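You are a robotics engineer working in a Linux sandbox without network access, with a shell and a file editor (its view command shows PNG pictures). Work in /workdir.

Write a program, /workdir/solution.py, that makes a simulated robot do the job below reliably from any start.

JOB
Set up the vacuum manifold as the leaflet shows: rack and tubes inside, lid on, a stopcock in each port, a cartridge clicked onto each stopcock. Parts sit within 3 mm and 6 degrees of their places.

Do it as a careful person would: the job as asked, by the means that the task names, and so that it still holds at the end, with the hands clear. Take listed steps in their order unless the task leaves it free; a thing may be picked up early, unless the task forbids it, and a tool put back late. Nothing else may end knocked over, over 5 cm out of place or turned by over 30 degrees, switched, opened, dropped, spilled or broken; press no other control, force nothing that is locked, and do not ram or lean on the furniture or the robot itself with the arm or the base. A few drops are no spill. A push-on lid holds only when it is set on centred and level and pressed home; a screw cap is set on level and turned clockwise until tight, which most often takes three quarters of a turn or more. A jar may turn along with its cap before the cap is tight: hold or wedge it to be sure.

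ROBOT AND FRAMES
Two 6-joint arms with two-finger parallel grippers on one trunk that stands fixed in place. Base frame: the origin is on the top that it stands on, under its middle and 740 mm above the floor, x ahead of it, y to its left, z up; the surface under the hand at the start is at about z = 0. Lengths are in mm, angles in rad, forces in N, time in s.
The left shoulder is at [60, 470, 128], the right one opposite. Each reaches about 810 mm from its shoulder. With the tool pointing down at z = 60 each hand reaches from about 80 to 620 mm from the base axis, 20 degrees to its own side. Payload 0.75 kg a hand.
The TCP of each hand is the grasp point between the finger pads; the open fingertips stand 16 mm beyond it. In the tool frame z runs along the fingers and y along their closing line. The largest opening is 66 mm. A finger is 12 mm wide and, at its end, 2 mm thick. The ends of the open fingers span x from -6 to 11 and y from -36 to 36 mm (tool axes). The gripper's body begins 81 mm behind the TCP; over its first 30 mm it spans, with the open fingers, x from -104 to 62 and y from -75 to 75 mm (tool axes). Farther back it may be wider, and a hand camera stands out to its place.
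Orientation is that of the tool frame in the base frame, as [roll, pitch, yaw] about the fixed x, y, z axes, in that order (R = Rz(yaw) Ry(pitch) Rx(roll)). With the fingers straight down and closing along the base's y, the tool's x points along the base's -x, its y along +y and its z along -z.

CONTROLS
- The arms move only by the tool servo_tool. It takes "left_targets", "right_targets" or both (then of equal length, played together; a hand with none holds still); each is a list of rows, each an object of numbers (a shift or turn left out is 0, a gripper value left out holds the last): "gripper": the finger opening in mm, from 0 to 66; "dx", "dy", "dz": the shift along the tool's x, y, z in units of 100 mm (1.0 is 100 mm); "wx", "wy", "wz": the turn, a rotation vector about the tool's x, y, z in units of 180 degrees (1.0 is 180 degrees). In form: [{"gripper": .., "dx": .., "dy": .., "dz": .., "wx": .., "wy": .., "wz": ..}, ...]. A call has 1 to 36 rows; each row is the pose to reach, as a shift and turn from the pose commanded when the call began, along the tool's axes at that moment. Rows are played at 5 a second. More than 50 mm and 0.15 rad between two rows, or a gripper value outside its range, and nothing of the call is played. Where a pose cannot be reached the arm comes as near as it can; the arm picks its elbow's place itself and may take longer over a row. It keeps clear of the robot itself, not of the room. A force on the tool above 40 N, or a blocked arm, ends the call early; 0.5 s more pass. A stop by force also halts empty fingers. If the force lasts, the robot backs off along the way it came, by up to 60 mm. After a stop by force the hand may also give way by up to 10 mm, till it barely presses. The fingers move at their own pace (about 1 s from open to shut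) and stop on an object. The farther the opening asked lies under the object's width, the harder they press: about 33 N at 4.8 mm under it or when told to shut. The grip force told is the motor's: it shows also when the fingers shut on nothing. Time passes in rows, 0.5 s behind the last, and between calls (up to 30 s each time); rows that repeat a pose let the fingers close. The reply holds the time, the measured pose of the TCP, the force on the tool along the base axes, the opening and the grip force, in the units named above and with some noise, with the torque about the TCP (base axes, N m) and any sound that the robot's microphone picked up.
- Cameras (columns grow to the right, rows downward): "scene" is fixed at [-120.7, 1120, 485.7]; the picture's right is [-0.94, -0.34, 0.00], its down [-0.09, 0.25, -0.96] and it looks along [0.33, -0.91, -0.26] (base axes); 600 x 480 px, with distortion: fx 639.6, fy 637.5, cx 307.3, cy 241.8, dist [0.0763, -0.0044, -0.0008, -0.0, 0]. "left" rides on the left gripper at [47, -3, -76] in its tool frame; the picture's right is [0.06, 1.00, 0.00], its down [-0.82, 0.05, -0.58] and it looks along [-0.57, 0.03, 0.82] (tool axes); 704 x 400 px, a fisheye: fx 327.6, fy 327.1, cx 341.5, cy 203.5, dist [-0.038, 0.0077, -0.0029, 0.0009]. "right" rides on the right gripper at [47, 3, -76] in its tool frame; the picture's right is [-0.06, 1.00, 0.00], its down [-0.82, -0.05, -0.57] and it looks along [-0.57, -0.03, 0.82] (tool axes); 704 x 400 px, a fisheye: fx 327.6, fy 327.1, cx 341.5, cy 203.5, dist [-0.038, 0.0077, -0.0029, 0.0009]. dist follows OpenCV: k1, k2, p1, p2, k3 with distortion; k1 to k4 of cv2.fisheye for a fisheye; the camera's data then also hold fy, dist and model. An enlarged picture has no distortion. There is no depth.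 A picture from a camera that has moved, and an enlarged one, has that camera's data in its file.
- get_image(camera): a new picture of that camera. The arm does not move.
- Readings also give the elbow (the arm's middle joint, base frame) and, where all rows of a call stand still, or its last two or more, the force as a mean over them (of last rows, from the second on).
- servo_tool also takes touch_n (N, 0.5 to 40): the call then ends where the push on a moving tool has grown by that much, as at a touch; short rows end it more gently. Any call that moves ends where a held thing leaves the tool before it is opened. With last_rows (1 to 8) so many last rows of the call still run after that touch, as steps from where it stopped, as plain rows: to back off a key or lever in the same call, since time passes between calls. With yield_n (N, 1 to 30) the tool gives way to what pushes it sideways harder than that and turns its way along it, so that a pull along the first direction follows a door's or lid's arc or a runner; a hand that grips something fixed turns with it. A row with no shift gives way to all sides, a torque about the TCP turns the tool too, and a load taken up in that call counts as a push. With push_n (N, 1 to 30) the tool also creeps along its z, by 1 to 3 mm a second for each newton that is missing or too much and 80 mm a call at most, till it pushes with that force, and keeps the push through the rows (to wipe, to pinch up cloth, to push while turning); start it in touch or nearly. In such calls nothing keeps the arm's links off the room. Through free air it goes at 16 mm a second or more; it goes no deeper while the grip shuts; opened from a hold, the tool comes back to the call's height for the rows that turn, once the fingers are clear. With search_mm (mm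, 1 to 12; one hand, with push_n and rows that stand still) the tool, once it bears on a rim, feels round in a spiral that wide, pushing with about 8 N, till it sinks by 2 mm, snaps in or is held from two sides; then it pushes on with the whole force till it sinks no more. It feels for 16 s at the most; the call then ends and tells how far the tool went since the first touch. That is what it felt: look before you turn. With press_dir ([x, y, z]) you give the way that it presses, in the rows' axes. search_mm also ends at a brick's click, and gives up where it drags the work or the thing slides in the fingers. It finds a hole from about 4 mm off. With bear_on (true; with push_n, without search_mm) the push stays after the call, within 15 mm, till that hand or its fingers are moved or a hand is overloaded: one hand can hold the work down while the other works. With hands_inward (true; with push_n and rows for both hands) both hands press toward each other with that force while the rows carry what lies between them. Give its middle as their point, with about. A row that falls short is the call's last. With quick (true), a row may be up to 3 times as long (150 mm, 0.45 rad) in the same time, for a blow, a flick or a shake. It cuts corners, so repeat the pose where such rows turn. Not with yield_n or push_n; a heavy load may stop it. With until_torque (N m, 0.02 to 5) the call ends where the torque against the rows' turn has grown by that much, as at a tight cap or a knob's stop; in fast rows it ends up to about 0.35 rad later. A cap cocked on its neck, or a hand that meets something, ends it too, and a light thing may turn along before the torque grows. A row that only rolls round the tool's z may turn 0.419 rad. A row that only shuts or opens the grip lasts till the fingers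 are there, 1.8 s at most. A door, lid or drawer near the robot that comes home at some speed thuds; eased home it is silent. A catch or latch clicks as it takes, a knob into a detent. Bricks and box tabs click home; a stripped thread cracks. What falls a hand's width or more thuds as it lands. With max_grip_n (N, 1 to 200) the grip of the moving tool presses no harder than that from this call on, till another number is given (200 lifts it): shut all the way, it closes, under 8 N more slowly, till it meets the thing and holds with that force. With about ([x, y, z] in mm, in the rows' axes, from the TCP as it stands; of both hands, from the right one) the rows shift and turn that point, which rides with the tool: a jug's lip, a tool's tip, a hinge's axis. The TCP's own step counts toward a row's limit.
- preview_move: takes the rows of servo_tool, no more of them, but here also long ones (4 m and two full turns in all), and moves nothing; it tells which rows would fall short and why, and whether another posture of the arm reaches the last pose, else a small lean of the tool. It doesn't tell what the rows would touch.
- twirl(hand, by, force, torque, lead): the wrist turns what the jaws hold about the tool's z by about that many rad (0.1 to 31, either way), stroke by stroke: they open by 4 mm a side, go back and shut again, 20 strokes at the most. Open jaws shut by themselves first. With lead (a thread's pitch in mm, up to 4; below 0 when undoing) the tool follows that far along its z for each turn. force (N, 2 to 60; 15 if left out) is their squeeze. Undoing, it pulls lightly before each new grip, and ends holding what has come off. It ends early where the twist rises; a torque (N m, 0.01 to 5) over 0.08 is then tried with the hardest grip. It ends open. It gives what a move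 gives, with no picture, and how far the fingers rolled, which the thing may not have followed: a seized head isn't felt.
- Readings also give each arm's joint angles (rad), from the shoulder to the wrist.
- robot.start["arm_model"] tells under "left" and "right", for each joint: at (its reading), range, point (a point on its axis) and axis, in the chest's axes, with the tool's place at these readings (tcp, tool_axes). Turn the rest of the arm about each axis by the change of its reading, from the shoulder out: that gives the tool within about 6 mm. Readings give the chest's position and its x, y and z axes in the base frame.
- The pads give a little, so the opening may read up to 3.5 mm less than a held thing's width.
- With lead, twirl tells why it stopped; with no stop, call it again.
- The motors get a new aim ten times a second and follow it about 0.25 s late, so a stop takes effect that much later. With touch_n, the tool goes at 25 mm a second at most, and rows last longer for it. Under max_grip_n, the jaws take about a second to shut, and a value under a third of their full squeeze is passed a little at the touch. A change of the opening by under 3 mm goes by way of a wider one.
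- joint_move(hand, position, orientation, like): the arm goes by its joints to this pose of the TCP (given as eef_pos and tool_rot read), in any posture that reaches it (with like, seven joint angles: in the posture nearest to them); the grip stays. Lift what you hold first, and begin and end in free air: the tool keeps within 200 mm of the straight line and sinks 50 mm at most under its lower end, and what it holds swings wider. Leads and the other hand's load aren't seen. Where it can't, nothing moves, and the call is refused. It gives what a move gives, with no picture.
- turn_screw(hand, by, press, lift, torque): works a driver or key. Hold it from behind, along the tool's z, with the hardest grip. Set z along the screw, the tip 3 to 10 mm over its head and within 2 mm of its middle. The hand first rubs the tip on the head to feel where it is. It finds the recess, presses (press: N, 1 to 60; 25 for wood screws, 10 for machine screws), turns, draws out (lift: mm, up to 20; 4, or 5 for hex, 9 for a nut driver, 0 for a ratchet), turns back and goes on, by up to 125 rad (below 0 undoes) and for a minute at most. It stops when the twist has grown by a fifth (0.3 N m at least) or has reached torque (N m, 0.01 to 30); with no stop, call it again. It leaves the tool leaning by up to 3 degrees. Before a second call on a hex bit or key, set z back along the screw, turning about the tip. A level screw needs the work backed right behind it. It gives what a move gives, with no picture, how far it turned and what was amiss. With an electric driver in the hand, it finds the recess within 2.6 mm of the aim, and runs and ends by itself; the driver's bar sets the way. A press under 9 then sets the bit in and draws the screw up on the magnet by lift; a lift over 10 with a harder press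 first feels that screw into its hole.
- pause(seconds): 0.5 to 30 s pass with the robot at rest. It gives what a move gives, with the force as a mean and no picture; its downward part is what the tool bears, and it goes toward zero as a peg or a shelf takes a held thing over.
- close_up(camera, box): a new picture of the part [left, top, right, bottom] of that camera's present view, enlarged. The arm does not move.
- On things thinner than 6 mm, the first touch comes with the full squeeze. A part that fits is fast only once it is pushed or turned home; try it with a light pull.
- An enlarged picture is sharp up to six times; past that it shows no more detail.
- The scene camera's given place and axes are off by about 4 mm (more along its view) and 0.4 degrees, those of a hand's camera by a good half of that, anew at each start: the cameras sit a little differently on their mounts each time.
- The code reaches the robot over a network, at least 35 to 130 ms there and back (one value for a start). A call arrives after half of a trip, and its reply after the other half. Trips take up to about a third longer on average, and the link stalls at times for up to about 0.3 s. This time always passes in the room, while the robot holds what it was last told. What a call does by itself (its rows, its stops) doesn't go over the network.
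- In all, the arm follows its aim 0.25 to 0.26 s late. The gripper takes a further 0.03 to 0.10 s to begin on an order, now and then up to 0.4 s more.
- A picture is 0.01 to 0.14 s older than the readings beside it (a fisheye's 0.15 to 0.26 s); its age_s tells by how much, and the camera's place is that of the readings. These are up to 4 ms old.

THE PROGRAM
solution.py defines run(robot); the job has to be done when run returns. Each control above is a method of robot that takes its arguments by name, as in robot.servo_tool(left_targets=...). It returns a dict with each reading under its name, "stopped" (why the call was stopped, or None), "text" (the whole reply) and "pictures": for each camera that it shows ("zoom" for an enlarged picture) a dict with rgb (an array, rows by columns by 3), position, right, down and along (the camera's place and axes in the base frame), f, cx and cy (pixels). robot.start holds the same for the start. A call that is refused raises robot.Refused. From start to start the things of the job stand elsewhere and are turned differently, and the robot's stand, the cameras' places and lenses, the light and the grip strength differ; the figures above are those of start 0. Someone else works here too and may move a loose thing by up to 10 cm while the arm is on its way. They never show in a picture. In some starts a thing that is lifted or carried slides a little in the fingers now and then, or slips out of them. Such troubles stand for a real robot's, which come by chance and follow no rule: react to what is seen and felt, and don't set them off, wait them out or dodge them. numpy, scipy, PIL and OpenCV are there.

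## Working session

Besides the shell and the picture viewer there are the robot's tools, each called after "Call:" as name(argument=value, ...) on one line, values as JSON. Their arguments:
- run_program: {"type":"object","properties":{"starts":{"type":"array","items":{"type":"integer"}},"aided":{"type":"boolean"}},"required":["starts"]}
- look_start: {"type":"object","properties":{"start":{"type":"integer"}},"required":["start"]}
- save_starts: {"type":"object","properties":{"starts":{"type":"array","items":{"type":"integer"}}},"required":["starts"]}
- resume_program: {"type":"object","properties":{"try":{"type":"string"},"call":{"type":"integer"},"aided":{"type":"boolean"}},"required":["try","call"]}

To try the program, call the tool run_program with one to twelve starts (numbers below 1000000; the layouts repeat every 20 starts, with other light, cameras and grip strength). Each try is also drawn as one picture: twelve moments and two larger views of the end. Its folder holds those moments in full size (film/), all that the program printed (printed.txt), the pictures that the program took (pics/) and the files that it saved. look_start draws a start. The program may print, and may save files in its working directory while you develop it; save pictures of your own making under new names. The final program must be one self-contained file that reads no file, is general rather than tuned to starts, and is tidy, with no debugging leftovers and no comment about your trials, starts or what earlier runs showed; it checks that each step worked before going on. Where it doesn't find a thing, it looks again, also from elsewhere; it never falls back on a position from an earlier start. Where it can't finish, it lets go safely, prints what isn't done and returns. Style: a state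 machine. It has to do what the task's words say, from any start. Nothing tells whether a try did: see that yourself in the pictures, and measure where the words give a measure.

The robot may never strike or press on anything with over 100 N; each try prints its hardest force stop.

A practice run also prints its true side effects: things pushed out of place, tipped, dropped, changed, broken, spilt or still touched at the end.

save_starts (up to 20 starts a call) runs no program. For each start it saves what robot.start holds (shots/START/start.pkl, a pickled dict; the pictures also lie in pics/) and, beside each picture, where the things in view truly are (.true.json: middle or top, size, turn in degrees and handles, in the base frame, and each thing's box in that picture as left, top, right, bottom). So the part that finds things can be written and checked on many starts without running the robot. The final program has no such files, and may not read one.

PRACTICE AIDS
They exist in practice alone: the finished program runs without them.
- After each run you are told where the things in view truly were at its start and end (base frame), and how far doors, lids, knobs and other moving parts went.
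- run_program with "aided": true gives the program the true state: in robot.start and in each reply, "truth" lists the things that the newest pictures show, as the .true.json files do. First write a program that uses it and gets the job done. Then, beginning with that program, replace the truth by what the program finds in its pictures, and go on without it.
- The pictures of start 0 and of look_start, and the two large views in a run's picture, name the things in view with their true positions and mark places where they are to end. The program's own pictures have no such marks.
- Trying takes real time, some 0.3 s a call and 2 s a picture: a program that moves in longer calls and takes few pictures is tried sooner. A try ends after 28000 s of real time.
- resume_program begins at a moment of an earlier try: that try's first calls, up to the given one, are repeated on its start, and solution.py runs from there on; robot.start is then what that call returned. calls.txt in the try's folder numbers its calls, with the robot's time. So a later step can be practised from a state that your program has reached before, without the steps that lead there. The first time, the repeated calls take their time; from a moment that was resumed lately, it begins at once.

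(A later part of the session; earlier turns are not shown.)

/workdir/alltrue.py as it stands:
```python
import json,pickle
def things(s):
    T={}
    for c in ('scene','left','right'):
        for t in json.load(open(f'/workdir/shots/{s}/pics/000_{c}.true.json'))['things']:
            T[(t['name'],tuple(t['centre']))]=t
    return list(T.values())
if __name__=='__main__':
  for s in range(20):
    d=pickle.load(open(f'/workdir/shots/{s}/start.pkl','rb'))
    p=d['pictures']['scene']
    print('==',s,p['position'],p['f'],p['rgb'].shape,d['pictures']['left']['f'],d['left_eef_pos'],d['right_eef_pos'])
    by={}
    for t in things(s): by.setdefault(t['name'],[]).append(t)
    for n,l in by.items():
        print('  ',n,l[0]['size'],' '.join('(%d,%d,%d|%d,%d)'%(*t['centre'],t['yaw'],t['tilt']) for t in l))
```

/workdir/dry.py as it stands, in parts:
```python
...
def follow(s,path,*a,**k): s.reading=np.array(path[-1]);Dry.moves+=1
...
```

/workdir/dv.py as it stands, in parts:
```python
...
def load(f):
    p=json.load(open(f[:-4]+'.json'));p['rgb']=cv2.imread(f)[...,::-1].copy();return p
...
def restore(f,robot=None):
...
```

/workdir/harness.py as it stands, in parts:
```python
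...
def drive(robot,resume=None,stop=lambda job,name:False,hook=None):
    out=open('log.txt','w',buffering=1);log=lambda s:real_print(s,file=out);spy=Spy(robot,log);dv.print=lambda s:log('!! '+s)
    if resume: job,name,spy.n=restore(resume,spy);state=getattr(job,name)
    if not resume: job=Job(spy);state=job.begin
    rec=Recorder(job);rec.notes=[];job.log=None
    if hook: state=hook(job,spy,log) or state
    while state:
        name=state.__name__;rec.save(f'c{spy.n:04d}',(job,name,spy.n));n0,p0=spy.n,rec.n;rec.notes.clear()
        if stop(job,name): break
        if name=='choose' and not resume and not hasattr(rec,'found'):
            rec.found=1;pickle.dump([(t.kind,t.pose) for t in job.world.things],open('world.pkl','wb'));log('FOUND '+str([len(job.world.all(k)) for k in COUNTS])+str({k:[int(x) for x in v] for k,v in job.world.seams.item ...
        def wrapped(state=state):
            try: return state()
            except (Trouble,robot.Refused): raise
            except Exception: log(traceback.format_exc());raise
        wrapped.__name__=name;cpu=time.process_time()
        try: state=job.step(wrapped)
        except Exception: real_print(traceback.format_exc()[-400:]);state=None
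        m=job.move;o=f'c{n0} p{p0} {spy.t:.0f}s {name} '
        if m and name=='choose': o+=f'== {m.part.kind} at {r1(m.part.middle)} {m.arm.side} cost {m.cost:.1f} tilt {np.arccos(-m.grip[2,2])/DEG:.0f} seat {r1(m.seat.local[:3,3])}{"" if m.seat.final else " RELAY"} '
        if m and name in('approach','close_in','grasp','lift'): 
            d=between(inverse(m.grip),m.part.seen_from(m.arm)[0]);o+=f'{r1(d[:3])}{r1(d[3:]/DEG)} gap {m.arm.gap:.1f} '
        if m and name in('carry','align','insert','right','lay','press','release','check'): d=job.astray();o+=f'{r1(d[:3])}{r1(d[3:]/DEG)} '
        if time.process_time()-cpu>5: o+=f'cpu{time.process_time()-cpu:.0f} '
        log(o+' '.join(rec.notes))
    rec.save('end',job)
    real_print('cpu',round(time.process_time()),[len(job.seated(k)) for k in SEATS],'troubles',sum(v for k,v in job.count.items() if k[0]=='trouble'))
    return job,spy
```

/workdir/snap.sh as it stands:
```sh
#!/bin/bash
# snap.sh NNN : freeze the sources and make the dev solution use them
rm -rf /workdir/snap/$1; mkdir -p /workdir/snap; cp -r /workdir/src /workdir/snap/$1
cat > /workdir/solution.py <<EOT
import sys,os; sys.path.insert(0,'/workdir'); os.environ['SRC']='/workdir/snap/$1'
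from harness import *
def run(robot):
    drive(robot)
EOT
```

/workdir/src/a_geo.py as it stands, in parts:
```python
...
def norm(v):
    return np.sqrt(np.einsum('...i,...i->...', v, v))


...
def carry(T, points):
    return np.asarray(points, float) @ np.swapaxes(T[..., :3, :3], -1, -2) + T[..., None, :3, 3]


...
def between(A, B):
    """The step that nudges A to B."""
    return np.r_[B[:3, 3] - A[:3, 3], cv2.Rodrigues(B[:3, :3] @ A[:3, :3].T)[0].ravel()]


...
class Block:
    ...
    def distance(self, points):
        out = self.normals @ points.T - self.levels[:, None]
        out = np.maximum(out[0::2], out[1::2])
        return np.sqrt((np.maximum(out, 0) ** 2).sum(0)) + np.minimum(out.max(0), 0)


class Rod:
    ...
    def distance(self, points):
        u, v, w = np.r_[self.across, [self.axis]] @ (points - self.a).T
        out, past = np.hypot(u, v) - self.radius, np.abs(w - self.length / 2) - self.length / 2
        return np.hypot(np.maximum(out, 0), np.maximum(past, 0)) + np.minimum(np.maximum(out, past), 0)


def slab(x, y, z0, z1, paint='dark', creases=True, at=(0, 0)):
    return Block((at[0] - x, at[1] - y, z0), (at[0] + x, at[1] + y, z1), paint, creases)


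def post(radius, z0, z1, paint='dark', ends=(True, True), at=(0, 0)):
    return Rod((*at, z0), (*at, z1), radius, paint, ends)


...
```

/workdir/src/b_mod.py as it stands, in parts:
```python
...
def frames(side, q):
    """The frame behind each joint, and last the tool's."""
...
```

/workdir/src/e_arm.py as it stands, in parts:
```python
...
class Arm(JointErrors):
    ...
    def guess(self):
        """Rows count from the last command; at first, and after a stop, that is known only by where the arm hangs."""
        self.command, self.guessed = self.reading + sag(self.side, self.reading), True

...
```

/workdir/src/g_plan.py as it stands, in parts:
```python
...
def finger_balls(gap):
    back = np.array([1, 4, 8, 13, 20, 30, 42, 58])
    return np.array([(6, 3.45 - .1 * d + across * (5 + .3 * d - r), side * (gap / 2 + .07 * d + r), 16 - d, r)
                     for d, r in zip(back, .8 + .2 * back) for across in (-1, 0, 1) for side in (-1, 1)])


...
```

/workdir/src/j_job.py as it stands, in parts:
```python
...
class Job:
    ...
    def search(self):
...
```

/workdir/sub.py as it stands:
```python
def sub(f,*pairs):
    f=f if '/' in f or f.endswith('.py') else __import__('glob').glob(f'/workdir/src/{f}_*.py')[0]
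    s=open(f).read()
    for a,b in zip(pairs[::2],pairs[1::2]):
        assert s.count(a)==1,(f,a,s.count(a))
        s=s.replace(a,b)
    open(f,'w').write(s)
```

Call:
run_program(starts=[202], aided=true)

```text
start 202: the program ran to its end; ended at 35 s after 422 calls; force stops 0; side effects: none; picture: runs/040_start202/film.png
truly, at the start (base frame, mm): vacuum tank middle [190.0, -66.0, 61.0], turned -174.0 degrees; collection rack middle [250.0, 270.0, 52.0], turned -90.0 degrees; collection tube middle [365.0, 332.0, 49.0], turned -90.0 degrees; collection tube middle [365.0, 270.0, 49.0], turned -90.0 degrees; collection tube middle [365.0, 208.0, 49.0], turned -90.0 degrees; collection tube middle [450.0, 332.0, 49.0], turned -90.0 degrees; collection tube middle [450.0, 270.0, 49.0], turned -90.0 degrees; collection tube middle [450.0, 208.0, 49.0], turned -90.0 degrees; manifold lid middle [245.0, -280.0, 24.0], turned -90.0 degrees; stopcock middle [482.0, -42.0, 19.0], turned 29.0 degrees; stopcock middle [420.0, -30.0, 19.0], turned 145.0 degrees; stopcock middle [138.0, -303.0, 5.0], turned -85.0 degrees; stopcock middle [131.0, -284.0, 19.0], turned 72.0 degrees; stopcock middle [332.0, -249.0, 23.0], turned -17.0 degrees; stopcock middle [447.0, -467.0, 19.0], turned 56.0 degrees; extraction cartridge middle [416.0, 39.0, 9.0], turned -5.0 degrees
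truly, at the end (base frame, mm): vacuum tank middle [190.0, -66.0, 61.0], turned -174.0 degrees; collection rack middle [250.0, 270.0, 52.0], turned -90.0 degrees; collection tube middle [365.0, 332.0, 49.0], turned -90.0 degrees; collection tube middle [365.0, 270.0, 49.0], turned -90.0 degrees; collection tube middle [365.0, 208.0, 49.0], turned -90.0 degrees; collection tube middle [450.0, 332.0, 49.0], turned -90.0 degrees; collection tube middle [450.0, 270.0, 49.0], turned -90.0 degrees; collection tube middle [450.0, 208.0, 49.0], turned -90.0 degrees; manifold lid middle [245.0, -280.0, 24.0], turned -90.0 degrees; stopcock middle [482.0, -42.0, 19.0], turned 29.0 degrees; stopcock middle [420.0, -30.0, 19.0], turned 145.0 degrees; stopcock middle [138.0, -303.0, 5.0], turned -85.0 degrees; stopcock middle [131.0, -284.0, 19.0], turned 72.0 degrees; stopcock middle [332.0, -249.0, 23.0], turned -17.0 degrees; stopcock middle [447.0, -467.0, 19.0], turned 56.0 degrees; extraction cartridge middle [416.0, 39.0, 9.0], turned -5.0 degrees
{'at': [0.64228, -0.10315, 0.0, 1.31301, -0.00087, 1.95058, 0.63722], 'range': [[-3.05433, 3.05433], [-1.81514, 1.22173], [0.0, 0.0], [0.03491, 3.10669], [-3.05433, 3.05433], [-1.8326, 2.19911], [-3.05433, 3.05433]], 'point': [[60.0, -470.0, -48.0], [60.0, -470.0, 0.0], [60.0, -470.0, 0.0], [82.7, -453.0, 304.6], [232.5, -341.0, 375.2], [307.4, -284.9, 410.5], [305.9, -286.2, 305.8]], 'axis': [[0.0, 0.0, 1.0], [-0.599, 0.8007, 0.0], [0.0, 0.0, 0.0], [-0.599, 0.8007, 0.0], [0.7491, 0.5604, 0.3532], [-0.5988, 0.8009, -0.0008], [-0.0145, -0.0118, -0.9998]], 'slides': [False, False, False, False, False, False, False], 'tcp': [304.6, -287.3, 210.8], 'tool_axes': [[-0.9999, -0.0039, 0.0138], [-0.004, 0.9999, -0.0118], [-0.0137, -0.0118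, -0.9998]]}
{'stopped': None, 'text': 'right hand would fall short: row 6, 7, 8, 9, 10, 11, 12 (row 6: joint 6 at its end (1 is at the shoulder); short by 13.0 mm and 1.728 rad; no clear posture reaches the last pose from here; it does with the tool turned by [-0.192, -0.052, -0.175] rad about the base axes)', 'right hand would fall short': 'row 6, 7, 8, 9, 10, 11, 12 (row 6: joint 6 at its end (1 is at the shoulder); short by 13.0 mm and 1.728 rad; no clear posture reaches the last pose from here; it does with the tool turned by [-0.192, -0.052, -0.175] rad about the base axes)'}
{'stopped': None, 'text': 'right hand would fall short: row 6, 7, 8, 9, 10, 11, 12 (row 6: joint 6 at its end (1 is at the shoulder); short by 13.0 mm and 1.641 rad; no clear posture reaches the last pose from here; it does with the tool turned by [-0.192, -0.052, -0.175] rad about the base axes)', 'right hand would fall short': 'row 6, 7, 8, 9, 10, 11, 12 (row 6: joint 6 at its end (1 is at the shoulder); short by 13.0 mm and 1.641 rad; no clear posture reaches the last pose from here; it does with the tool turned by [-0.192, -0.052, -0.175] rad about the base axes)'}
{'stopped': None, 'text': 'every row is in reach', 'every row is in reach': ''}
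```

```bash
cd /workdir && cat > q.py <<'EOT'
from harness import *
import re
out=pickle.load(open('runs/040_start202/probe.pkl','rb'))
c=Counter(re.sub(r'[-0-9.]+','N',re.sub(r'row [0-9, ]+\(','(',t))[:110] for q,p,t in out)
for k,v in c.most_common(30): print(v,k)
for q,p,t in out[:2]: print(p)
n=0
for q,p,t in out:
    if 'joint' not in t and 'every' not in t and n<12: print(q,t[:200]);n+=1
EOT
SRC=/workdir/snap/039 python q.py
```

```text
310 every row is in reach
68 right hand would fall short: (row N: joint N at its end (N is at the shoulder); short by N mm and N rad; anoth
34 right hand would fall short: (row N: the arm would meet the robot's body; short by N mm and N rad; no clear po
5 right hand would fall short: (row N: joint N at its end (N is at the shoulder); short by N mm and N rad; no cl
2 right hand would fall short: (row N: the arm is stretched; short by N mm and N rad; another posture of the arm
1 right hand would fall short: (row N: the arm would meet the robot's body; short by N mm and N rad; another pos
[[ 0.35 -0.36  1.71 -0.1   1.86 -0.18]
 [ 0.71 -0.37  1.85 -0.2   1.82 -0.36]
 [ 1.06 -0.38  1.99 -0.29  1.78 -0.54]
 [ 1.42 -0.39  2.13 -0.39  1.73 -0.72]
 [ 1.77 -0.4   2.27 -0.49  1.69 -0.9 ]
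 [ 2.12 -0.41  2.41 -0.59  1.64 -1.08]
 [ 2.12 -0.36  2.44 -0.6   1.57 -1.03]
 [ 2.12 -0.3   2.48 -0.6   1.49 -0.97]
 [ 2.12 -0.24  2.51 -0.61  1.42 -0.92]
 [ 2.12 -0.18  2.55 -0.62  1.34 -0.87]
 [ 2.12 -0.13  2.58 -0.63  1.27 -0.81]
 [ 2.12 -0.07  2.61 -0.64  1.19 -0.76]]
[[ 0.34 -0.36  1.72 -0.11  1.84 -0.18]
 [ 0.67 -0.37  1.87 -0.21  1.78 -0.36]
 [ 1.01 -0.38  2.03 -0.32  1.72 -0.55]
 [ 1.35 -0.39  2.19 -0.42  1.65 -0.73]
 [ 1.68 -0.4   2.34 -0.53  1.59 -0.91]
 [ 2.02 -0.41  2.5  -0.63  1.53 -1.09]
 [ 2.02 -0.34  2.52 -0.65  1.45 -1.03]
 [ 2.02 -0.27  2.55 -0.67  1.37 -0.96]
 [ 2.02 -0.2   2.58 -0.69  1.29 -0.9 ]
 [ 2.02 -0.13  2.61 -0.71  1.22 -0.83]
 [ 2.02 -0.07  2.64 -0.73  1.14 -0.77]
 [ 2.02  0.    2.67 -0.74  1.06 -0.7 ]]
[ 1.08 -0.04  2.66  0.72  1.28  0.42] right hand would fall short: row 11, 12 (row 11: the arm would meet the robot's body; short by 20.0 mm and 0.0 rad; no clear posture reaches the last pose from here; it does with the tool turned by [-
[ 1.97 -0.3   2.65 -0.28  1.05  2.53] right hand would fall short: row 10, 11, 12 (row 10: the arm would meet the robot's body; short by 16.0 mm and 0.0 rad; no clear posture reaches the last pose from here)
[ 2.23 -0.19  2.59 -0.25  1.04 -0.49] right hand would fall short: row 12 (row 12: the arm would meet the robot's body; short by 21.0 mm and 0.0 rad; no clear posture reaches the last pose from here; it does with the tool turned by [-0.07
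[ 1.5   0.21  2.34 -0.07  1.53 -0.05] right hand would fall short: row 12 (row 12: the arm would meet the robot's body; short by 13.0 mm and 0.0 rad; no clear posture reaches the last pose from here; it does with the tool turned by [-0.19
[ 0.27 -0.18  2.63  0.61  1.27  0.56] right hand would fall short: row 11, 12 (row 11: the arm would meet the robot's body; short by 5.0 mm and 0.0 rad; no clear posture reaches the last pose from here; it does with the tool turned by [-0
[ 1.62 -0.07  2.61  0.42  1.13  0.41] right hand would fall short: row 8, 9, 10, 11, 12 (row 8: the arm would meet the robot's body; short by 6.0 mm and 0.0 rad; no clear posture reaches the last pose from here)
[ 2.66 -0.39  2.62 -0.19  0.95  1.88] right hand would fall short: row 12 (row 12: the arm would meet the robot's body; short by 16.0 mm and 0.0 rad; no clear posture reaches the last pose from here; it does with the tool turned by [-0.26
[ 2.25  0.11  2.53 -0.57  1.42  2.83] right hand would fall short: row 11, 12 (row 11: the arm would meet the robot's body; short by 20.0 mm and 0.0 rad; no clear posture reaches the last pose from here; it does with the tool turned by [-
[ 0.36 -0.12  2.57  0.24  1.07  0.38] right hand would fall short: row 12 (row 12: the arm would meet the robot's body; short by 13.0 mm and 0.0 rad; no clear posture reaches the last pose from here; it does with the tool turned by [-0.24
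[ 0.57 -0.32  2.66  0.14  0.8   1.6 ] right hand would fall short: row 12 (row 12: the arm would meet the robot's body; short by 4.0 mm and 0.0 rad; no clear posture reaches the last pose from here; it does with the tool turned by [-0.105
[ 0.68 -0.06  2.62 -0.44  1.3   2.81] right hand would fall short: row 9, 10, 11, 12 (row 9: the arm would meet the robot's body; short by 7.0 mm and 0.0 rad; no clear posture reaches the last pose from here)
[1.93 0.05 2.5  0.33 1.39 0.25] right hand would fall short: row 10, 11, 12 (row 10: the arm would meet the robot's body; short by 23.0 mm and 0.0 rad; no clear posture reaches the last pose from here)
```

```bash
cd /workdir && cat > q.py <<'EOT'
from harness import *
import re
out=pickle.load(open('runs/040_start202/probe.pkl','rb'))
Q=[];L=[];I=[]
for n,(q,p,t) in enumerate(out):
    if 'every' in t: Q+=list(p[6:]);L+=[0]*6;I+=[n]*6
    elif 'body' in t:
        k=int(re.search(r'\(row (\d+)',t)[1]);Q+=list(p[5:k]);L+=[0]*(len(p[5:k])-1)+[1]*(len(p[5:k])>0);I+=[n]*len(p[5:k])
        if k<6: print('early',k,q)
Q=np.array(Q);L=np.array(L);I=np.array(I);pickle.dump((Q,L,I),open('v/probe2.pkl','wb'))
balls=np.r_[BALLS[:10],finger_balls(66)];F=frames('right',Q)
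P=carry(F[6],balls[:,1:4])
def dist(s): return s.distance(P.reshape(-1,3)).reshape(len(Q),-1)-balls[:,4]
D={'post':dist(post(72,0,170,at=(60,-470))),'plate':dist(post(112,0,22,at=(60,-470))),'slab':dist(slab(70,60,0,80,at=(-60,-470))),'pole0':dist(POLE[0]),'pole1':dist(POLE[1])}
for j in np.flatnonzero(L):
    print(I[j],Q[j],F[6,j,:3,3].round(),{k:(int(d[j].min()),int(d[j].argmin())) for k,d in D.items() if d[j].min()<45})
for k,d in D.items():
    ok=d[L==0];print(k,np.sort(ok.min(1))[:25].round())
EOT
SRC=/workdir/snap/039 python q.py
```

```text
12 [ 1.08 -0.1   2.63  0.72  1.35  0.49] [  -3. -316.   68.] {'post': (10, 0), 'plate': (41, 28), 'slab': (44, 50)}
25 [ 1.97 -0.38  2.56 -0.27  1.22  2.48] [  51. -320.   70.] {'post': (23, 0), 'plate': (31, 14)}
55 [ 2.23 -0.19  2.59 -0.25  1.04 -0.49] [   3. -327.   25.] {'post': (40, 3), 'plate': (5, 33), 'slab': (17, 3)}
63 [ 1.5   0.21  2.34 -0.07  1.53 -0.05] [  84. -342.   41.] {'post': (38, 15), 'plate': (9, 11)}
67 [ 0.27 -0.24  2.59  0.6   1.35  0.61] [ 144. -332.   77.] {'post': (13, 0)}
71 [ 1.62 -0.29  2.47  0.39  1.47  0.55] [ -23. -346.   99.] {'post': (28, 56), 'slab': (32, 14)}
73 [ 2.66 -0.39  2.62 -0.19  0.95  1.88] [ -79. -363.   48.] {'post': (21, 0), 'plate': (29, 20), 'slab': (-3, 56)}
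97 [ 2.25  0.05  2.51 -0.57  1.49  2.79] [  75. -317.   69.] {'post': (28, 52), 'plate': (31, 14), 'slab': (35, 0)}
104 [ 0.36 -0.12  2.57  0.24  1.07  0.38] [ 182. -380.   20.] {'plate': (5, 32)}
108 [ 0.57 -0.32  2.66  0.14  0.8   1.6 ] [ 201. -356.   25.] {'post': (25, 0), 'plate': (24, 40)}
136 [ 0.68 -0.24  2.52 -0.44  1.55  2.69] [ 191. -473.   98.] {'post': (8, 52)}
141 [ 1.93 -0.06  2.44  0.33  1.55  0.3 ] [ -42. -385.   80.] {'post': (22, 14), 'slab': (4, 14)}
142 [ 0.6  -0.19  2.5   0.4   1.4  -2.66] [ 121. -335.   75.] {'post': (27, 53), 'plate': (35, 15)}
154 [ 0.51 -0.45  2.53 -0.18  1.27  2.55] [ 202. -430.   84.] {'post': (28, 52)}
158 [ 1.24 -0.01  2.63 -0.88  1.26 -0.49] [ 241. -393.   54.] {'post': (29, 3), 'plate': (40, 53)}
160 [ 1.13 -0.23  2.57 -0.3   1.1  -0.6 ] [ 172. -356.   39.] {'post': (35, 3), 'plate': (12, 15)}
166 [ 1.54 -0.18  2.51 -0.23  1.32  2.83] [ 107. -342.   56.] {'post': (34, 46), 'plate': (16, 14)}
169 [ 0.31 -0.08  2.51  0.52  1.44 -2.7 ] [ 144. -339.   73.] {'post': (30, 53), 'plate': (35, 15)}
197 [ 1.97 -0.06  2.63 -0.73  1.27  2.65] [ 131. -312.   53.] {'post': (17, 0), 'plate': (29, 38)}
199 [ 0.3  -0.12  2.37 -0.08  1.56 -0.1 ] [ 192. -446.   89.] {'post': (42, 15)}
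221 [ 0.27 -0.15  2.57  0.58  1.37 -2.63] [ 143. -335.   70.] {'post': (19, 3), 'plate': (33, 15)}
236 [ 2.45 -0.37  2.51  0.15  0.97  1.82] [-117. -355.   70.] {'slab': (9, 44)}
243 [ 0.89 -0.19  2.43 -0.14  1.45 -0.2 ] [ 165. -383.   78.] {'post': (37, 15), 'plate': (42, 11)}
246 [ 2.54 -0.06  2.64 -0.81  1.28  2.67] [  41. -289.   58.] {'post': (18, 0), 'plate': (38, 44), 'slab': (22, 0)}
251 [ 0.29 -0.36  2.57  0.25  1.1   0.81] [ 200. -383.   58.] {'post': (28, 0), 'plate': (27, 14)}
256 [ 1.93  0.06  2.46 -0.38  1.33  2.83] [  81. -321.   37.] {'post': (40, 46), 'plate': (4, 12)}
259 [ 1.92 -0.3   2.45 -0.29  1.47 -0.46] [  68. -327.   98.] {'post': (32, 45)}
265 [ 2.54 -0.33  2.66  0.05  0.84  0.93] [ -86. -380.   25.] {'post': (31, 0), 'plate': (20, 38), 'slab': (3, 4)}
267 [ 2.67  0.2   2.06 -0.08  1.72 -0.08] [-111. -364.   87.] {'slab': (7, 15)}
283 [ 2.37 -0.12  2.58 -0.28  1.02 -0.46] [ -14. -332.   15.] {'post': (42, 57), 'plate': (6, 39), 'slab': (2, 3)}
284 [ 1.21 -0.04  2.61  0.62  1.11  0.51] [  10. -307.   25.] {'post': (26, 0), 'plate': (12, 40)}
289 [ 1.52  0.16  2.56 -0.7   1.35  2.83] [ 191. -365.   40.] {'post': (25, 0), 'plate': (16, 44)}
297 [ 0.29 -0.03  2.43 -0.36  1.54 -0.31] [ 193. -504.   78.] {'post': (27, 15), 'plate': (43, 11)}
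298 [ 0.56 -0.31  2.6   0.31  1.03  0.88] [ 170. -340.   45.] {'post': (26, 0), 'plate': (24, 14)}
372 [ 1.9   0.23  1.32 -0.2   2.2  -0.34] [ -12. -163.  251.] {'pole1': (-5, 5)}
post [ 5.  6.  8.  8. 13. 14. 14. 15. 15. 15. 16. 16. 18. 18. 18. 19. 20. 20. 20. 20. 21. 21. 21. 22. 22.]
plate [ 3.  4.  7. 11. 12. 12. 12. 13. 13. 14. 15. 15. 15. 18. 18. 18. 18. 20. 21. 21. 21. 22. 22. 22. 23.]
slab [ 7.  8. 11. 14. 14. 16. 16. 17. 17. 18. 21. 22. 23. 23. 25. 26. 26. 26. 27. 28. 29. 30. 30. 30. 31.]
pole0 [-14.  -8.  -6.   1.   4.   4.   7.   8.   8.   9.   9.   9.  11.  12.  12.  12.  15.  16.  17.  17.  17.  17.  18.  18.  19.]
pole1 [-1. -1.  0.  1.  1.  1.  2.  2.  2.  3.  4.  5.  5.  6.  6.  7.  7.  7.  7.  7.  8.  8.  8. 10. 10.]
```

```bash
cd /workdir && cat > q.py <<'EOT'
from harness import *
Q,L,I=pickle.load(open('v/probe2.pkl','rb'))
k=I<300;Q,L=Q[k],L[k]
balls=np.r_[BALLS[:10],finger_balls(66)];F=frames('right',Q)
P=carry(F[6],balls[:,1:4]).reshape(-1,3)
def dist(s): return (s.distance(P).reshape(len(Q),-1)-balls[:,4]).min(1)
res=[]
A={(R,H):dist(post(R,0,H,at=(60,-470))) for R in range(72,126,6) for H in (80,100,120,140,170,200)}
B={(R,H):dist(post(R,0,H,at=(60,-470))) for R in range(112,140,6) for H in (22,30,40,55)}
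C={g:dist(slab(70+g,60+g,0,80+g,at=(-60,-470))) for g in (0,6,12)}
for a in A:
  for b in B:
    for c in C:
        d=np.minimum(np.minimum(A[a],B[b]),C[c])<0
        res.append((((~d)&(L==1)).sum(),(d&(L==0)).sum(),a,b,c))
print(L.sum(),len(L))
for m in range(0,14):
    r=sorted([x for x in res if x[0]==m],key=lambda x:x[1])[:2];print(r)
import glob
dev=[]
for f in glob.glob('runs/037*/st/c*.pkl')[::3]:
    job,name,n=restore(f,None)
    if name in('approach','carry','survey','inspect') :
        for a in job.arms: dev.append(norm((frames(a.side,a.command)[6]-frames(a.side,a.reading+sag(a.side,a.reading))[6])[:3,3]))
print(np.percentile(dev,[50,75,90,97,99,100]),len(dev))
EOT
SRC=/workdir/snap/039 python q.py
```

```text
34 1532
[(np.int64(0), np.int64(70), (120, 100), (112, 22), 12), (np.int64(0), np.int64(70), (120, 100), (112, 30), 12)]
[(np.int64(1), np.int64(37), (114, 100), (118, 22), 12), (np.int64(1), np.int64(37), (114, 100), (118, 30), 12)]
[(np.int64(2), np.int64(37), (114, 100), (112, 22), 12), (np.int64(2), np.int64(37), (114, 100), (112, 30), 12)]
[(np.int64(3), np.int64(33), (114, 100), (118, 30), 0), (np.int64(3), np.int64(33), (114, 100), (118, 40), 0)]
[(np.int64(4), np.int64(33), (114, 100), (118, 22), 0), (np.int64(4), np.int64(35), (114, 100), (112, 22), 6)]
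[(np.int64(5), np.int64(31), (120, 80), (112, 22), 0), (np.int64(5), np.int64(31), (120, 80), (112, 30), 0)]
[(np.int64(6), np.int64(22), (108, 100), (118, 55), 12), (np.int64(6), np.int64(28), (108, 100), (124, 40), 12)]
[(np.int64(7), np.int64(20), (108, 100), (118, 40), 12), (np.int64(7), np.int64(23), (108, 100), (124, 30), 12)]
[(np.int64(8), np.int64(13), (114, 80), (118, 22), 12), (np.int64(8), np.int64(13), (114, 80), (118, 30), 12)]
[(np.int64(9), np.int64(12), (114, 80), (112, 22), 12), (np.int64(9), np.int64(12), (114, 80), (112, 30), 12)]
[(np.int64(10), np.int64(10), (114, 80), (118, 22), 6), (np.int64(10), np.int64(10), (114, 80), (118, 30), 6)]
[(np.int64(11), np.int64(8), (114, 80), (118, 30), 0), (np.int64(11), np.int64(8), (114, 80), (118, 40), 0)]
[(np.int64(12), np.int64(8), (114, 80), (118, 22), 0), (np.int64(12), np.int64(10), (102, 100), (118, 55), 0)]
[(np.int64(13), np.int64(7), (114, 80), (112, 22), 0), (np.int64(13), np.int64(7), (114, 80), (112, 30), 0)]
[1.55 1.96 2.36 3.15 3.77 4.46] 176
```

```bash
cd /workdir && python - <<'EOT'
from sub import sub
sub('e','''        self.command, self.guessed = self.reading + sag(self.side, self.reading), True

    def affirm(self):
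        """Gives a guessed command outright, so that it is known from here on."""
        if self.guessed:
            T = frames(self.side, self.command)[6]
''','''        self.command, self.doubtful = self.reading + sag(self.side, self.reading), True

    def affirm(self):
        """In free air, gives the command outright if it is in doubt; rows that fall short change it unannounced."""
        T, sent = frames(self.side, np.array([self.reading + sag(self.side, self.reading), self.command]))[6]
        if self.doubtful or norm(between(T, sent) * np.repeat([1, 200], 3)) > 7:
            self.guess()
''',"self.guessed = False","self.doubtful = False")
sub('h',"""                return arm.follow(path)
""","""                arm.follow(path)
                return arm.affirm()
""")
sub('g',"post(112, 0, 22, at=(x, y)), post(72, 0, 170, at=(x, y)), slab(70, 60, 0, 80, at=(x - 120, y))",
"post(118, 0, 100, at=(x, y)), post(72, 0, 170, at=(x, y)), slab(82, 72, 0, 92, at=(x - 120, y))")
sub('j',"""            print(f'{state.__name__}: {trouble}')
""","""            print(f'{state.__name__}: {trouble}')
            for arm in self.arms:
                arm.doubtful = True
""")
EOT
cat > q.py <<'EOT'
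from harness import *
import glob
dev=[]
for f in glob.glob('runs/037*/st/c*.pkl')+glob.glob('runs/036*12[5-9]/st/c*.pkl'):
    job,name,n=restore(f,None)
    if name in('approach','carry','survey','inspect','close_in','align','search') :
        for a in job.arms: dev.append((norm(between(frames(a.side,a.command)[6],frames(a.side,a.reading+sag(a.side,a.reading))[6])*np.repeat([1,200],3)),name,f[5:],a.side,a.held and a.held.kind))
print(np.percentile([d[0] for d in dev],[50,75,90,97,99,100]),len(dev))
for d in sorted(dev,key=lambda d:-d[0])[:20]: print(d)
EOT
OMP_NUM_THREADS=1 python q.py & cat dry.py; OMP_NUM_THREADS=1 timeout 560 python dry.py v 2 17 14 1 0 13; wait
```

```text
"ideal motion, true poses: tests planner, routes and the state logic"
from dv import *
import dv,traceback
from alltrue import things
NMS={'vacuum tank':'tank','collection rack':'rack','manifold lid':'lid','collection tube':'tube','stopcock':'stopcock','extraction cartridge':'cartridge'}
class R(Fake):
    class Refused(Exception): pass
def follow(s,path,*a,**k): s.reading=np.array(path[-1]);Dry.moves+=1
def grip(s,g): s.gap=g if g else Dry.job.move.width-1.5
def press(s,f): s.clicked=True
Arm.follow,Arm.grip,Arm.press,Arm.ease,Arm.affirm=follow,grip,press,lambda s:0,lambda s:0
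Arm.close_up=lambda s,*a:None
World.update=lambda s,p,chief=(),*a:list(chief)
class Dry: moves=0
def scatter_parts(w,kind,n,rng,lying=.8):
    for _ in range(n):
        while 1:
            lie=rng.random()<lying;xy=rng.uniform((40,-470),(590,200));yaw=rng.uniform(-np.pi,np.pi)
            if kind=='cartridge': T=turned(Y,88.3*DEG)@pose(-37*Z);z=8.9
            elif lie: T=turned(Y,90*DEG)@turned(Z,rng.choice([0,np.pi,0,np.pi,-np.pi/2])+rng.normal(0,.2))@pose(-18.5*Z);z=6.4
            else: T=np.eye(4);z=0
            T=pose((*xy,z),yaw*Z)@T;c=carry(T,bounds(kind).corners);c=np.r_[c,[c.mean(0)]]
            if min(t.distance(c).min() if t.kind!='leaflet' else t.distance(c).min()-10 for t in w.things)>12 and min(s.distance(c).min() for s in ROOM[1:])>15 and norm(xy)<680: break
        w.add(kind,None,T,spread(.1,.1))
def layout(s):
    "kind,pose list: found in a run if there is one, else from the truth"
    f=f'/workdir/worlds/{s%20}.pkl'
    if os.path.exists(f): return pickle.load(open(f,'rb'))
    out=[]
    for t in things(s%20):
        k=NMS[t['name']];Rm=turned(Z,t['yaw']*DEG)@turned(Y,t['tilt']*DEG);out.append((k,pose(t['centre'])@Rm@pose(-bounds(k).corners.mean(0)*(k=='tank',k in('tank','stopcock'),1))))
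    L=[T for k,T in out if k=='lid'][0];out.append(('parts tray',pose((L[0,3]+105,L[1,3],0))))
    tb=np.array([T for k,T in out if k=='tube']);out.append(('tube tray',pose((*tb[:,:2,3].mean(0),0),(heading(tb[0,:3,0])+np.pi/2)*Z)@pose((-61,0,0))))
    tank=[T for k,T in out if k=='tank'][0]
    if tank[0,3]<400: out.append(('leaflet',pose((510,-10,0),-np.pi/2*Z)))
    return out
def build(s):
    job=Dry.job=Job(R(s));w=job.world;rng=np.random.default_rng(s)
    for k,T in layout(s):
        if s<20 or k not in('stopcock','cartridge'): w.add(k,None,T,spread(.1,.1))
    scatter_parts(w,'stopcock',6-len(w.all('stopcock')),rng,.5);scatter_parts(w,'cartridge',6-len(w.all('cartridge')),rng)
    w.clutter=110;w.seams={0:[w.the('parts tray').pose[0,3]+398],-90:[638]}
    for a in job.arms: a.reading=joints(a.side,pose((300,SHOULDERS[a.side][1],330))@pointing(0,0))
    return job
def dry(s,verbose=False):
    job=build(s);state=job.choose;o=[];t0=time.process_time();dv.print=lambda m:o.append('!'+m.split(':')[0]+'('+m.split(': ')[-1][:22]+')')
    n=0
    while state:
        name=state.__name__
        def wrapped(state=state):
            try: return state()
            except Trouble: raise
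            except Exception: print(traceback.format_exc());raise SystemExit
        wrapped.__name__=name
        state=job.step(wrapped);m=job.move
        if name=='choose' and m:
            o.append(f"{m.part.kind[0].upper() if m.part.pose[2,2]>.9 else m.part.kind[0]}{m.arm.side[0]}{m.cost:.0f}"+('' if m.seat.final else '>st' if m.seat.depth else '>tb')+('>sh' if m.part.seat and m.part.seat.final else ''))
        if sum(x[0]=='!' for x in o)>3 or len(o)>34 or time.process_time()-t0>250: break
    ok=job.progress()==20
    print(s,'OK' if ok else 'FAIL',round(time.process_time()-t0),' '.join(o if verbose else [x for x in o if '>' in x or x[0]=='!']),*([] if ok else [(t.kind[0],*t.middle.round().astype(int).tolist()) for t in job.world.things if t.kind in SEATS and not(t.seat and t.seat.final)]),flush=True)
    return job
if __name__=='__main__':
    for s in sys.argv[1:]:
        if s!='v': dry(int(s),'v' in sys.argv)
[1.63 2.16 2.96 4.33 5.57 7.55] 2190
(np.float64(7.552754233028373), 'align', '037_start130/st/c0276.pkl', 'right', 'lid')
(np.float64(7.460236040241812), 'align', '037_start131/st/c0267.pkl', 'right', 'lid')
(np.float64(7.3983867046971605), 'align', '036_start128/st/c0282.pkl', 'right', 'lid')
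(np.float64(7.34019804752687), 'align', '037_start130/st/c0070.pkl', 'left', 'rack')
(np.float64(7.237484807064628), 'align', '036_start125/st/c0278.pkl', 'right', 'lid')
(np.float64(7.134678832400203), 'align', '036_start129/st/c0276.pkl', 'right', 'lid')
(np.float64(6.908831550250143), 'align', '037_start133/st/c0080.pkl', 'left', 'tube')
(np.float64(6.797880644355815), 'align', '037_start133/st/c0255.pkl', 'right', 'lid')
(np.float64(6.660418360794935), 'search', '036_start125/st/c0047.pkl', 'left', None)
(np.float64(6.653598356786588), 'align', '036_start126/st/c0404.pkl', 'right', 'lid')
(np.float64(6.633435450309009), 'align', '036_start128/st/c0396.pkl', 'right', 'stopcock')
(np.float64(6.594880912060437), 'approach', '036_start125/st/c0288.pkl', 'right', None)
(np.float64(6.592029138500356), 'approach', '036_start128/st/c0056.pkl', 'left', None)
(np.float64(6.486858284766663), 'align', '037_start131/st/c0117.pkl', 'left', 'tube')
(np.float64(6.421291378940782), 'align', '037_start134/st/c0265.pkl', 'right', 'lid')
(np.float64(6.343203559098882), 'align', '037_start130/st/c0124.pkl', 'left', 'tube')
(np.float64(6.186337613882326), 'align', '036_start129/st/c0541.pkl', 'right', 'cartridge')
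(np.float64(5.878915528878496), 'close_in', '037_start134/st/c0228.pkl', 'right', None)
(np.float64(5.802035185551656), 'align', '036_start127/st/c0274.pkl', 'right', 'lid')
(np.float64(5.738277312917842), 'approach', '036_start127/st/c0128.pkl', 'left', None)
2 OK 43 Rl4 Tl4 Tl3 Tl3 Tl3 Tl3 Tl3 Lr2 sr11 Sr3 Sr3 Sr3 sr11>tb sl5>tb sr11>tb sr10 sr9>tb sl6 cl6 cr12 cr14 cl4 cr10 cr9
17 OK 22 Rl3 Tl3 Tl3 Tl2 Tl2 Tl2 Tl2 Lr3 sl8 Sr3 Sr3 Sr3 Sl3 Sl3 cr5 cr7 cr5 cr6 cl6 cr5
14 OK 29 Rl3 Tl3 Tl3 Tl2 Tl2 Tl2 Tl2 Lr2 Sr3 Sr3 Sr3 Sr3 Sr3 sr9>tb sr10 cr16 cl5 cr7 cr6 cl6 cr7
1 OK 27 Rl3 Tl5 Tl3 Tl3 Tl2 Tl2 Tl2 Lr3 Sr3 Sr3 Sl3 Sr3 Sl4 Sr3 cr7 cl9 cr5 cr6 cr7 cr13>tb cl6
0 OK 22 Rl2 Tl3 Tl3 Tl2 Tl2 Tl2 Tl2 Lr3 sr8 Sr3 Sr3 Sl3 Sr3 Sl3 cr19 cr11 cr9 cr9 cr8 cr7
13 OK 34 Rl3 Tl3 Tl3 Tl2 Tl2 Tl2 Tl2 Lr3 Sr4>st Sr3 Sr3 Sr4 Sr3 Sl3 Sr3 cr12 cr9 cl7 cl6 cl5 cl13>tb cr6
```

```bash
cd /workdir && grep -n "doubtful" src/*.py && sed -n '/def affirm/,/def play/p' src/e_arm.py && sed -n '/    def go/,/def sight/p' src/h_eye.py && sed -n 1,10p src/g_plan.py && head -3 solution.py
```

```text
src/e_arm.py:90:        self.command, self.doubtful = self.reading + sag(self.side, self.reading), True
src/e_arm.py:95:        if self.doubtful or norm(between(T, sent) * np.repeat([1, 200], 3)) > 7:
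src/e_arm.py:101:                self.doubtful = False
src/j_job.py:25:                arm.doubtful = True
    def affirm(self):
        """In free air, gives the command outright if it is in doubt; rows that fall short change it unannounced."""
        T, sent = frames(self.side, np.array([self.reading + sag(self.side, self.reading), self.command]))[6]
        if self.doubtful or norm(between(T, sent) * np.repeat([1, 200], 3)) > 7:
            self.guess()
            angles = np.array([heading(T[2, [2, 1]]), -np.arcsin(T[2, 0]), heading(T[:2, 0])])
            with suppress(self.robot.Refused):
                self.note(self.robot.joint_move(
                    hand=self.side, position=T[:3, 3].tolist(), orientation=angles.tolist(), like=self.angles))
                self.doubtful = False

    def play(self, commands, gap=None, pace=1., **options):
    def go(self, arm, goals, alone=True):
        """Takes the arm to the first of these joint angles that it finds a way to."""
        if alone:
            self.park(next(other for other in self.arms if other is not arm))
        arm.affirm()
        for care, q in itertools.product((1, .6, .3), goals):
            path = route(arm, q, care) if np.isfinite(q).all() else None
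            if path is not None:
                arm.follow(path)
                return arm.affirm()
        raise Trouble(f'no clear way for the {arm.side} arm')

    def sight(self, arm, q, points, near=560):


# ---------------------------------------------------------------- keeping clear

ROOM = [Block((-900, -900, -99), (999, 999, 0)), *POLE,
        *(solid for x, y, _ in SHOULDERS.values() for solid in (
            post(118, 0, 100, at=(x, y)), post(72, 0, 170, at=(x, y)), slab(82, 72, 0, 92, at=(x - 120, y))))]
ELSEWHERE = {'left': Block((-900, -900, 0), (999, -330, 2000)), 'right': Block((-900, 330, 0), (999, 999, 2000))}
LIMBS = ((1, Rod((0, 0, 0), (0, 0, 300), 30)), (2, Rod((0, 0, 0), (0, 0, 270), 20)))
BALLS = np.array([  # frame, x, y, z, radius
import sys,os; sys.path.insert(0,'/workdir'); os.environ['SRC']='/workdir/snap/039'
from harness import *
def run(robot):
```

```bash
cd /workdir && python - <<'EOT'
from sub import sub
sub('e',"np.repeat([1, 200], 3)) > 7:","np.repeat([1, 200], 3)) > 9:")
EOT
./snap.sh 041; cat > summ.sh <<'EOT'
#!/bin/bash
for d in runs/$1_start*; do echo "== $d jm $(grep -c joint_move $d/calls.txt)"; grep -n '!!\|Traceback' $d/log.txt | cut -c1-130; done
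EOT
chmod +x summ.sh; (OMP_NUM_THREADS=1 nohup python dry.py 20 21 22 23 24 25 26 27 28 29 30 31 32 33 34 35 36 37 38 39 > v/dry41.txt 2>&1 &)
```

```text
(no output)
```

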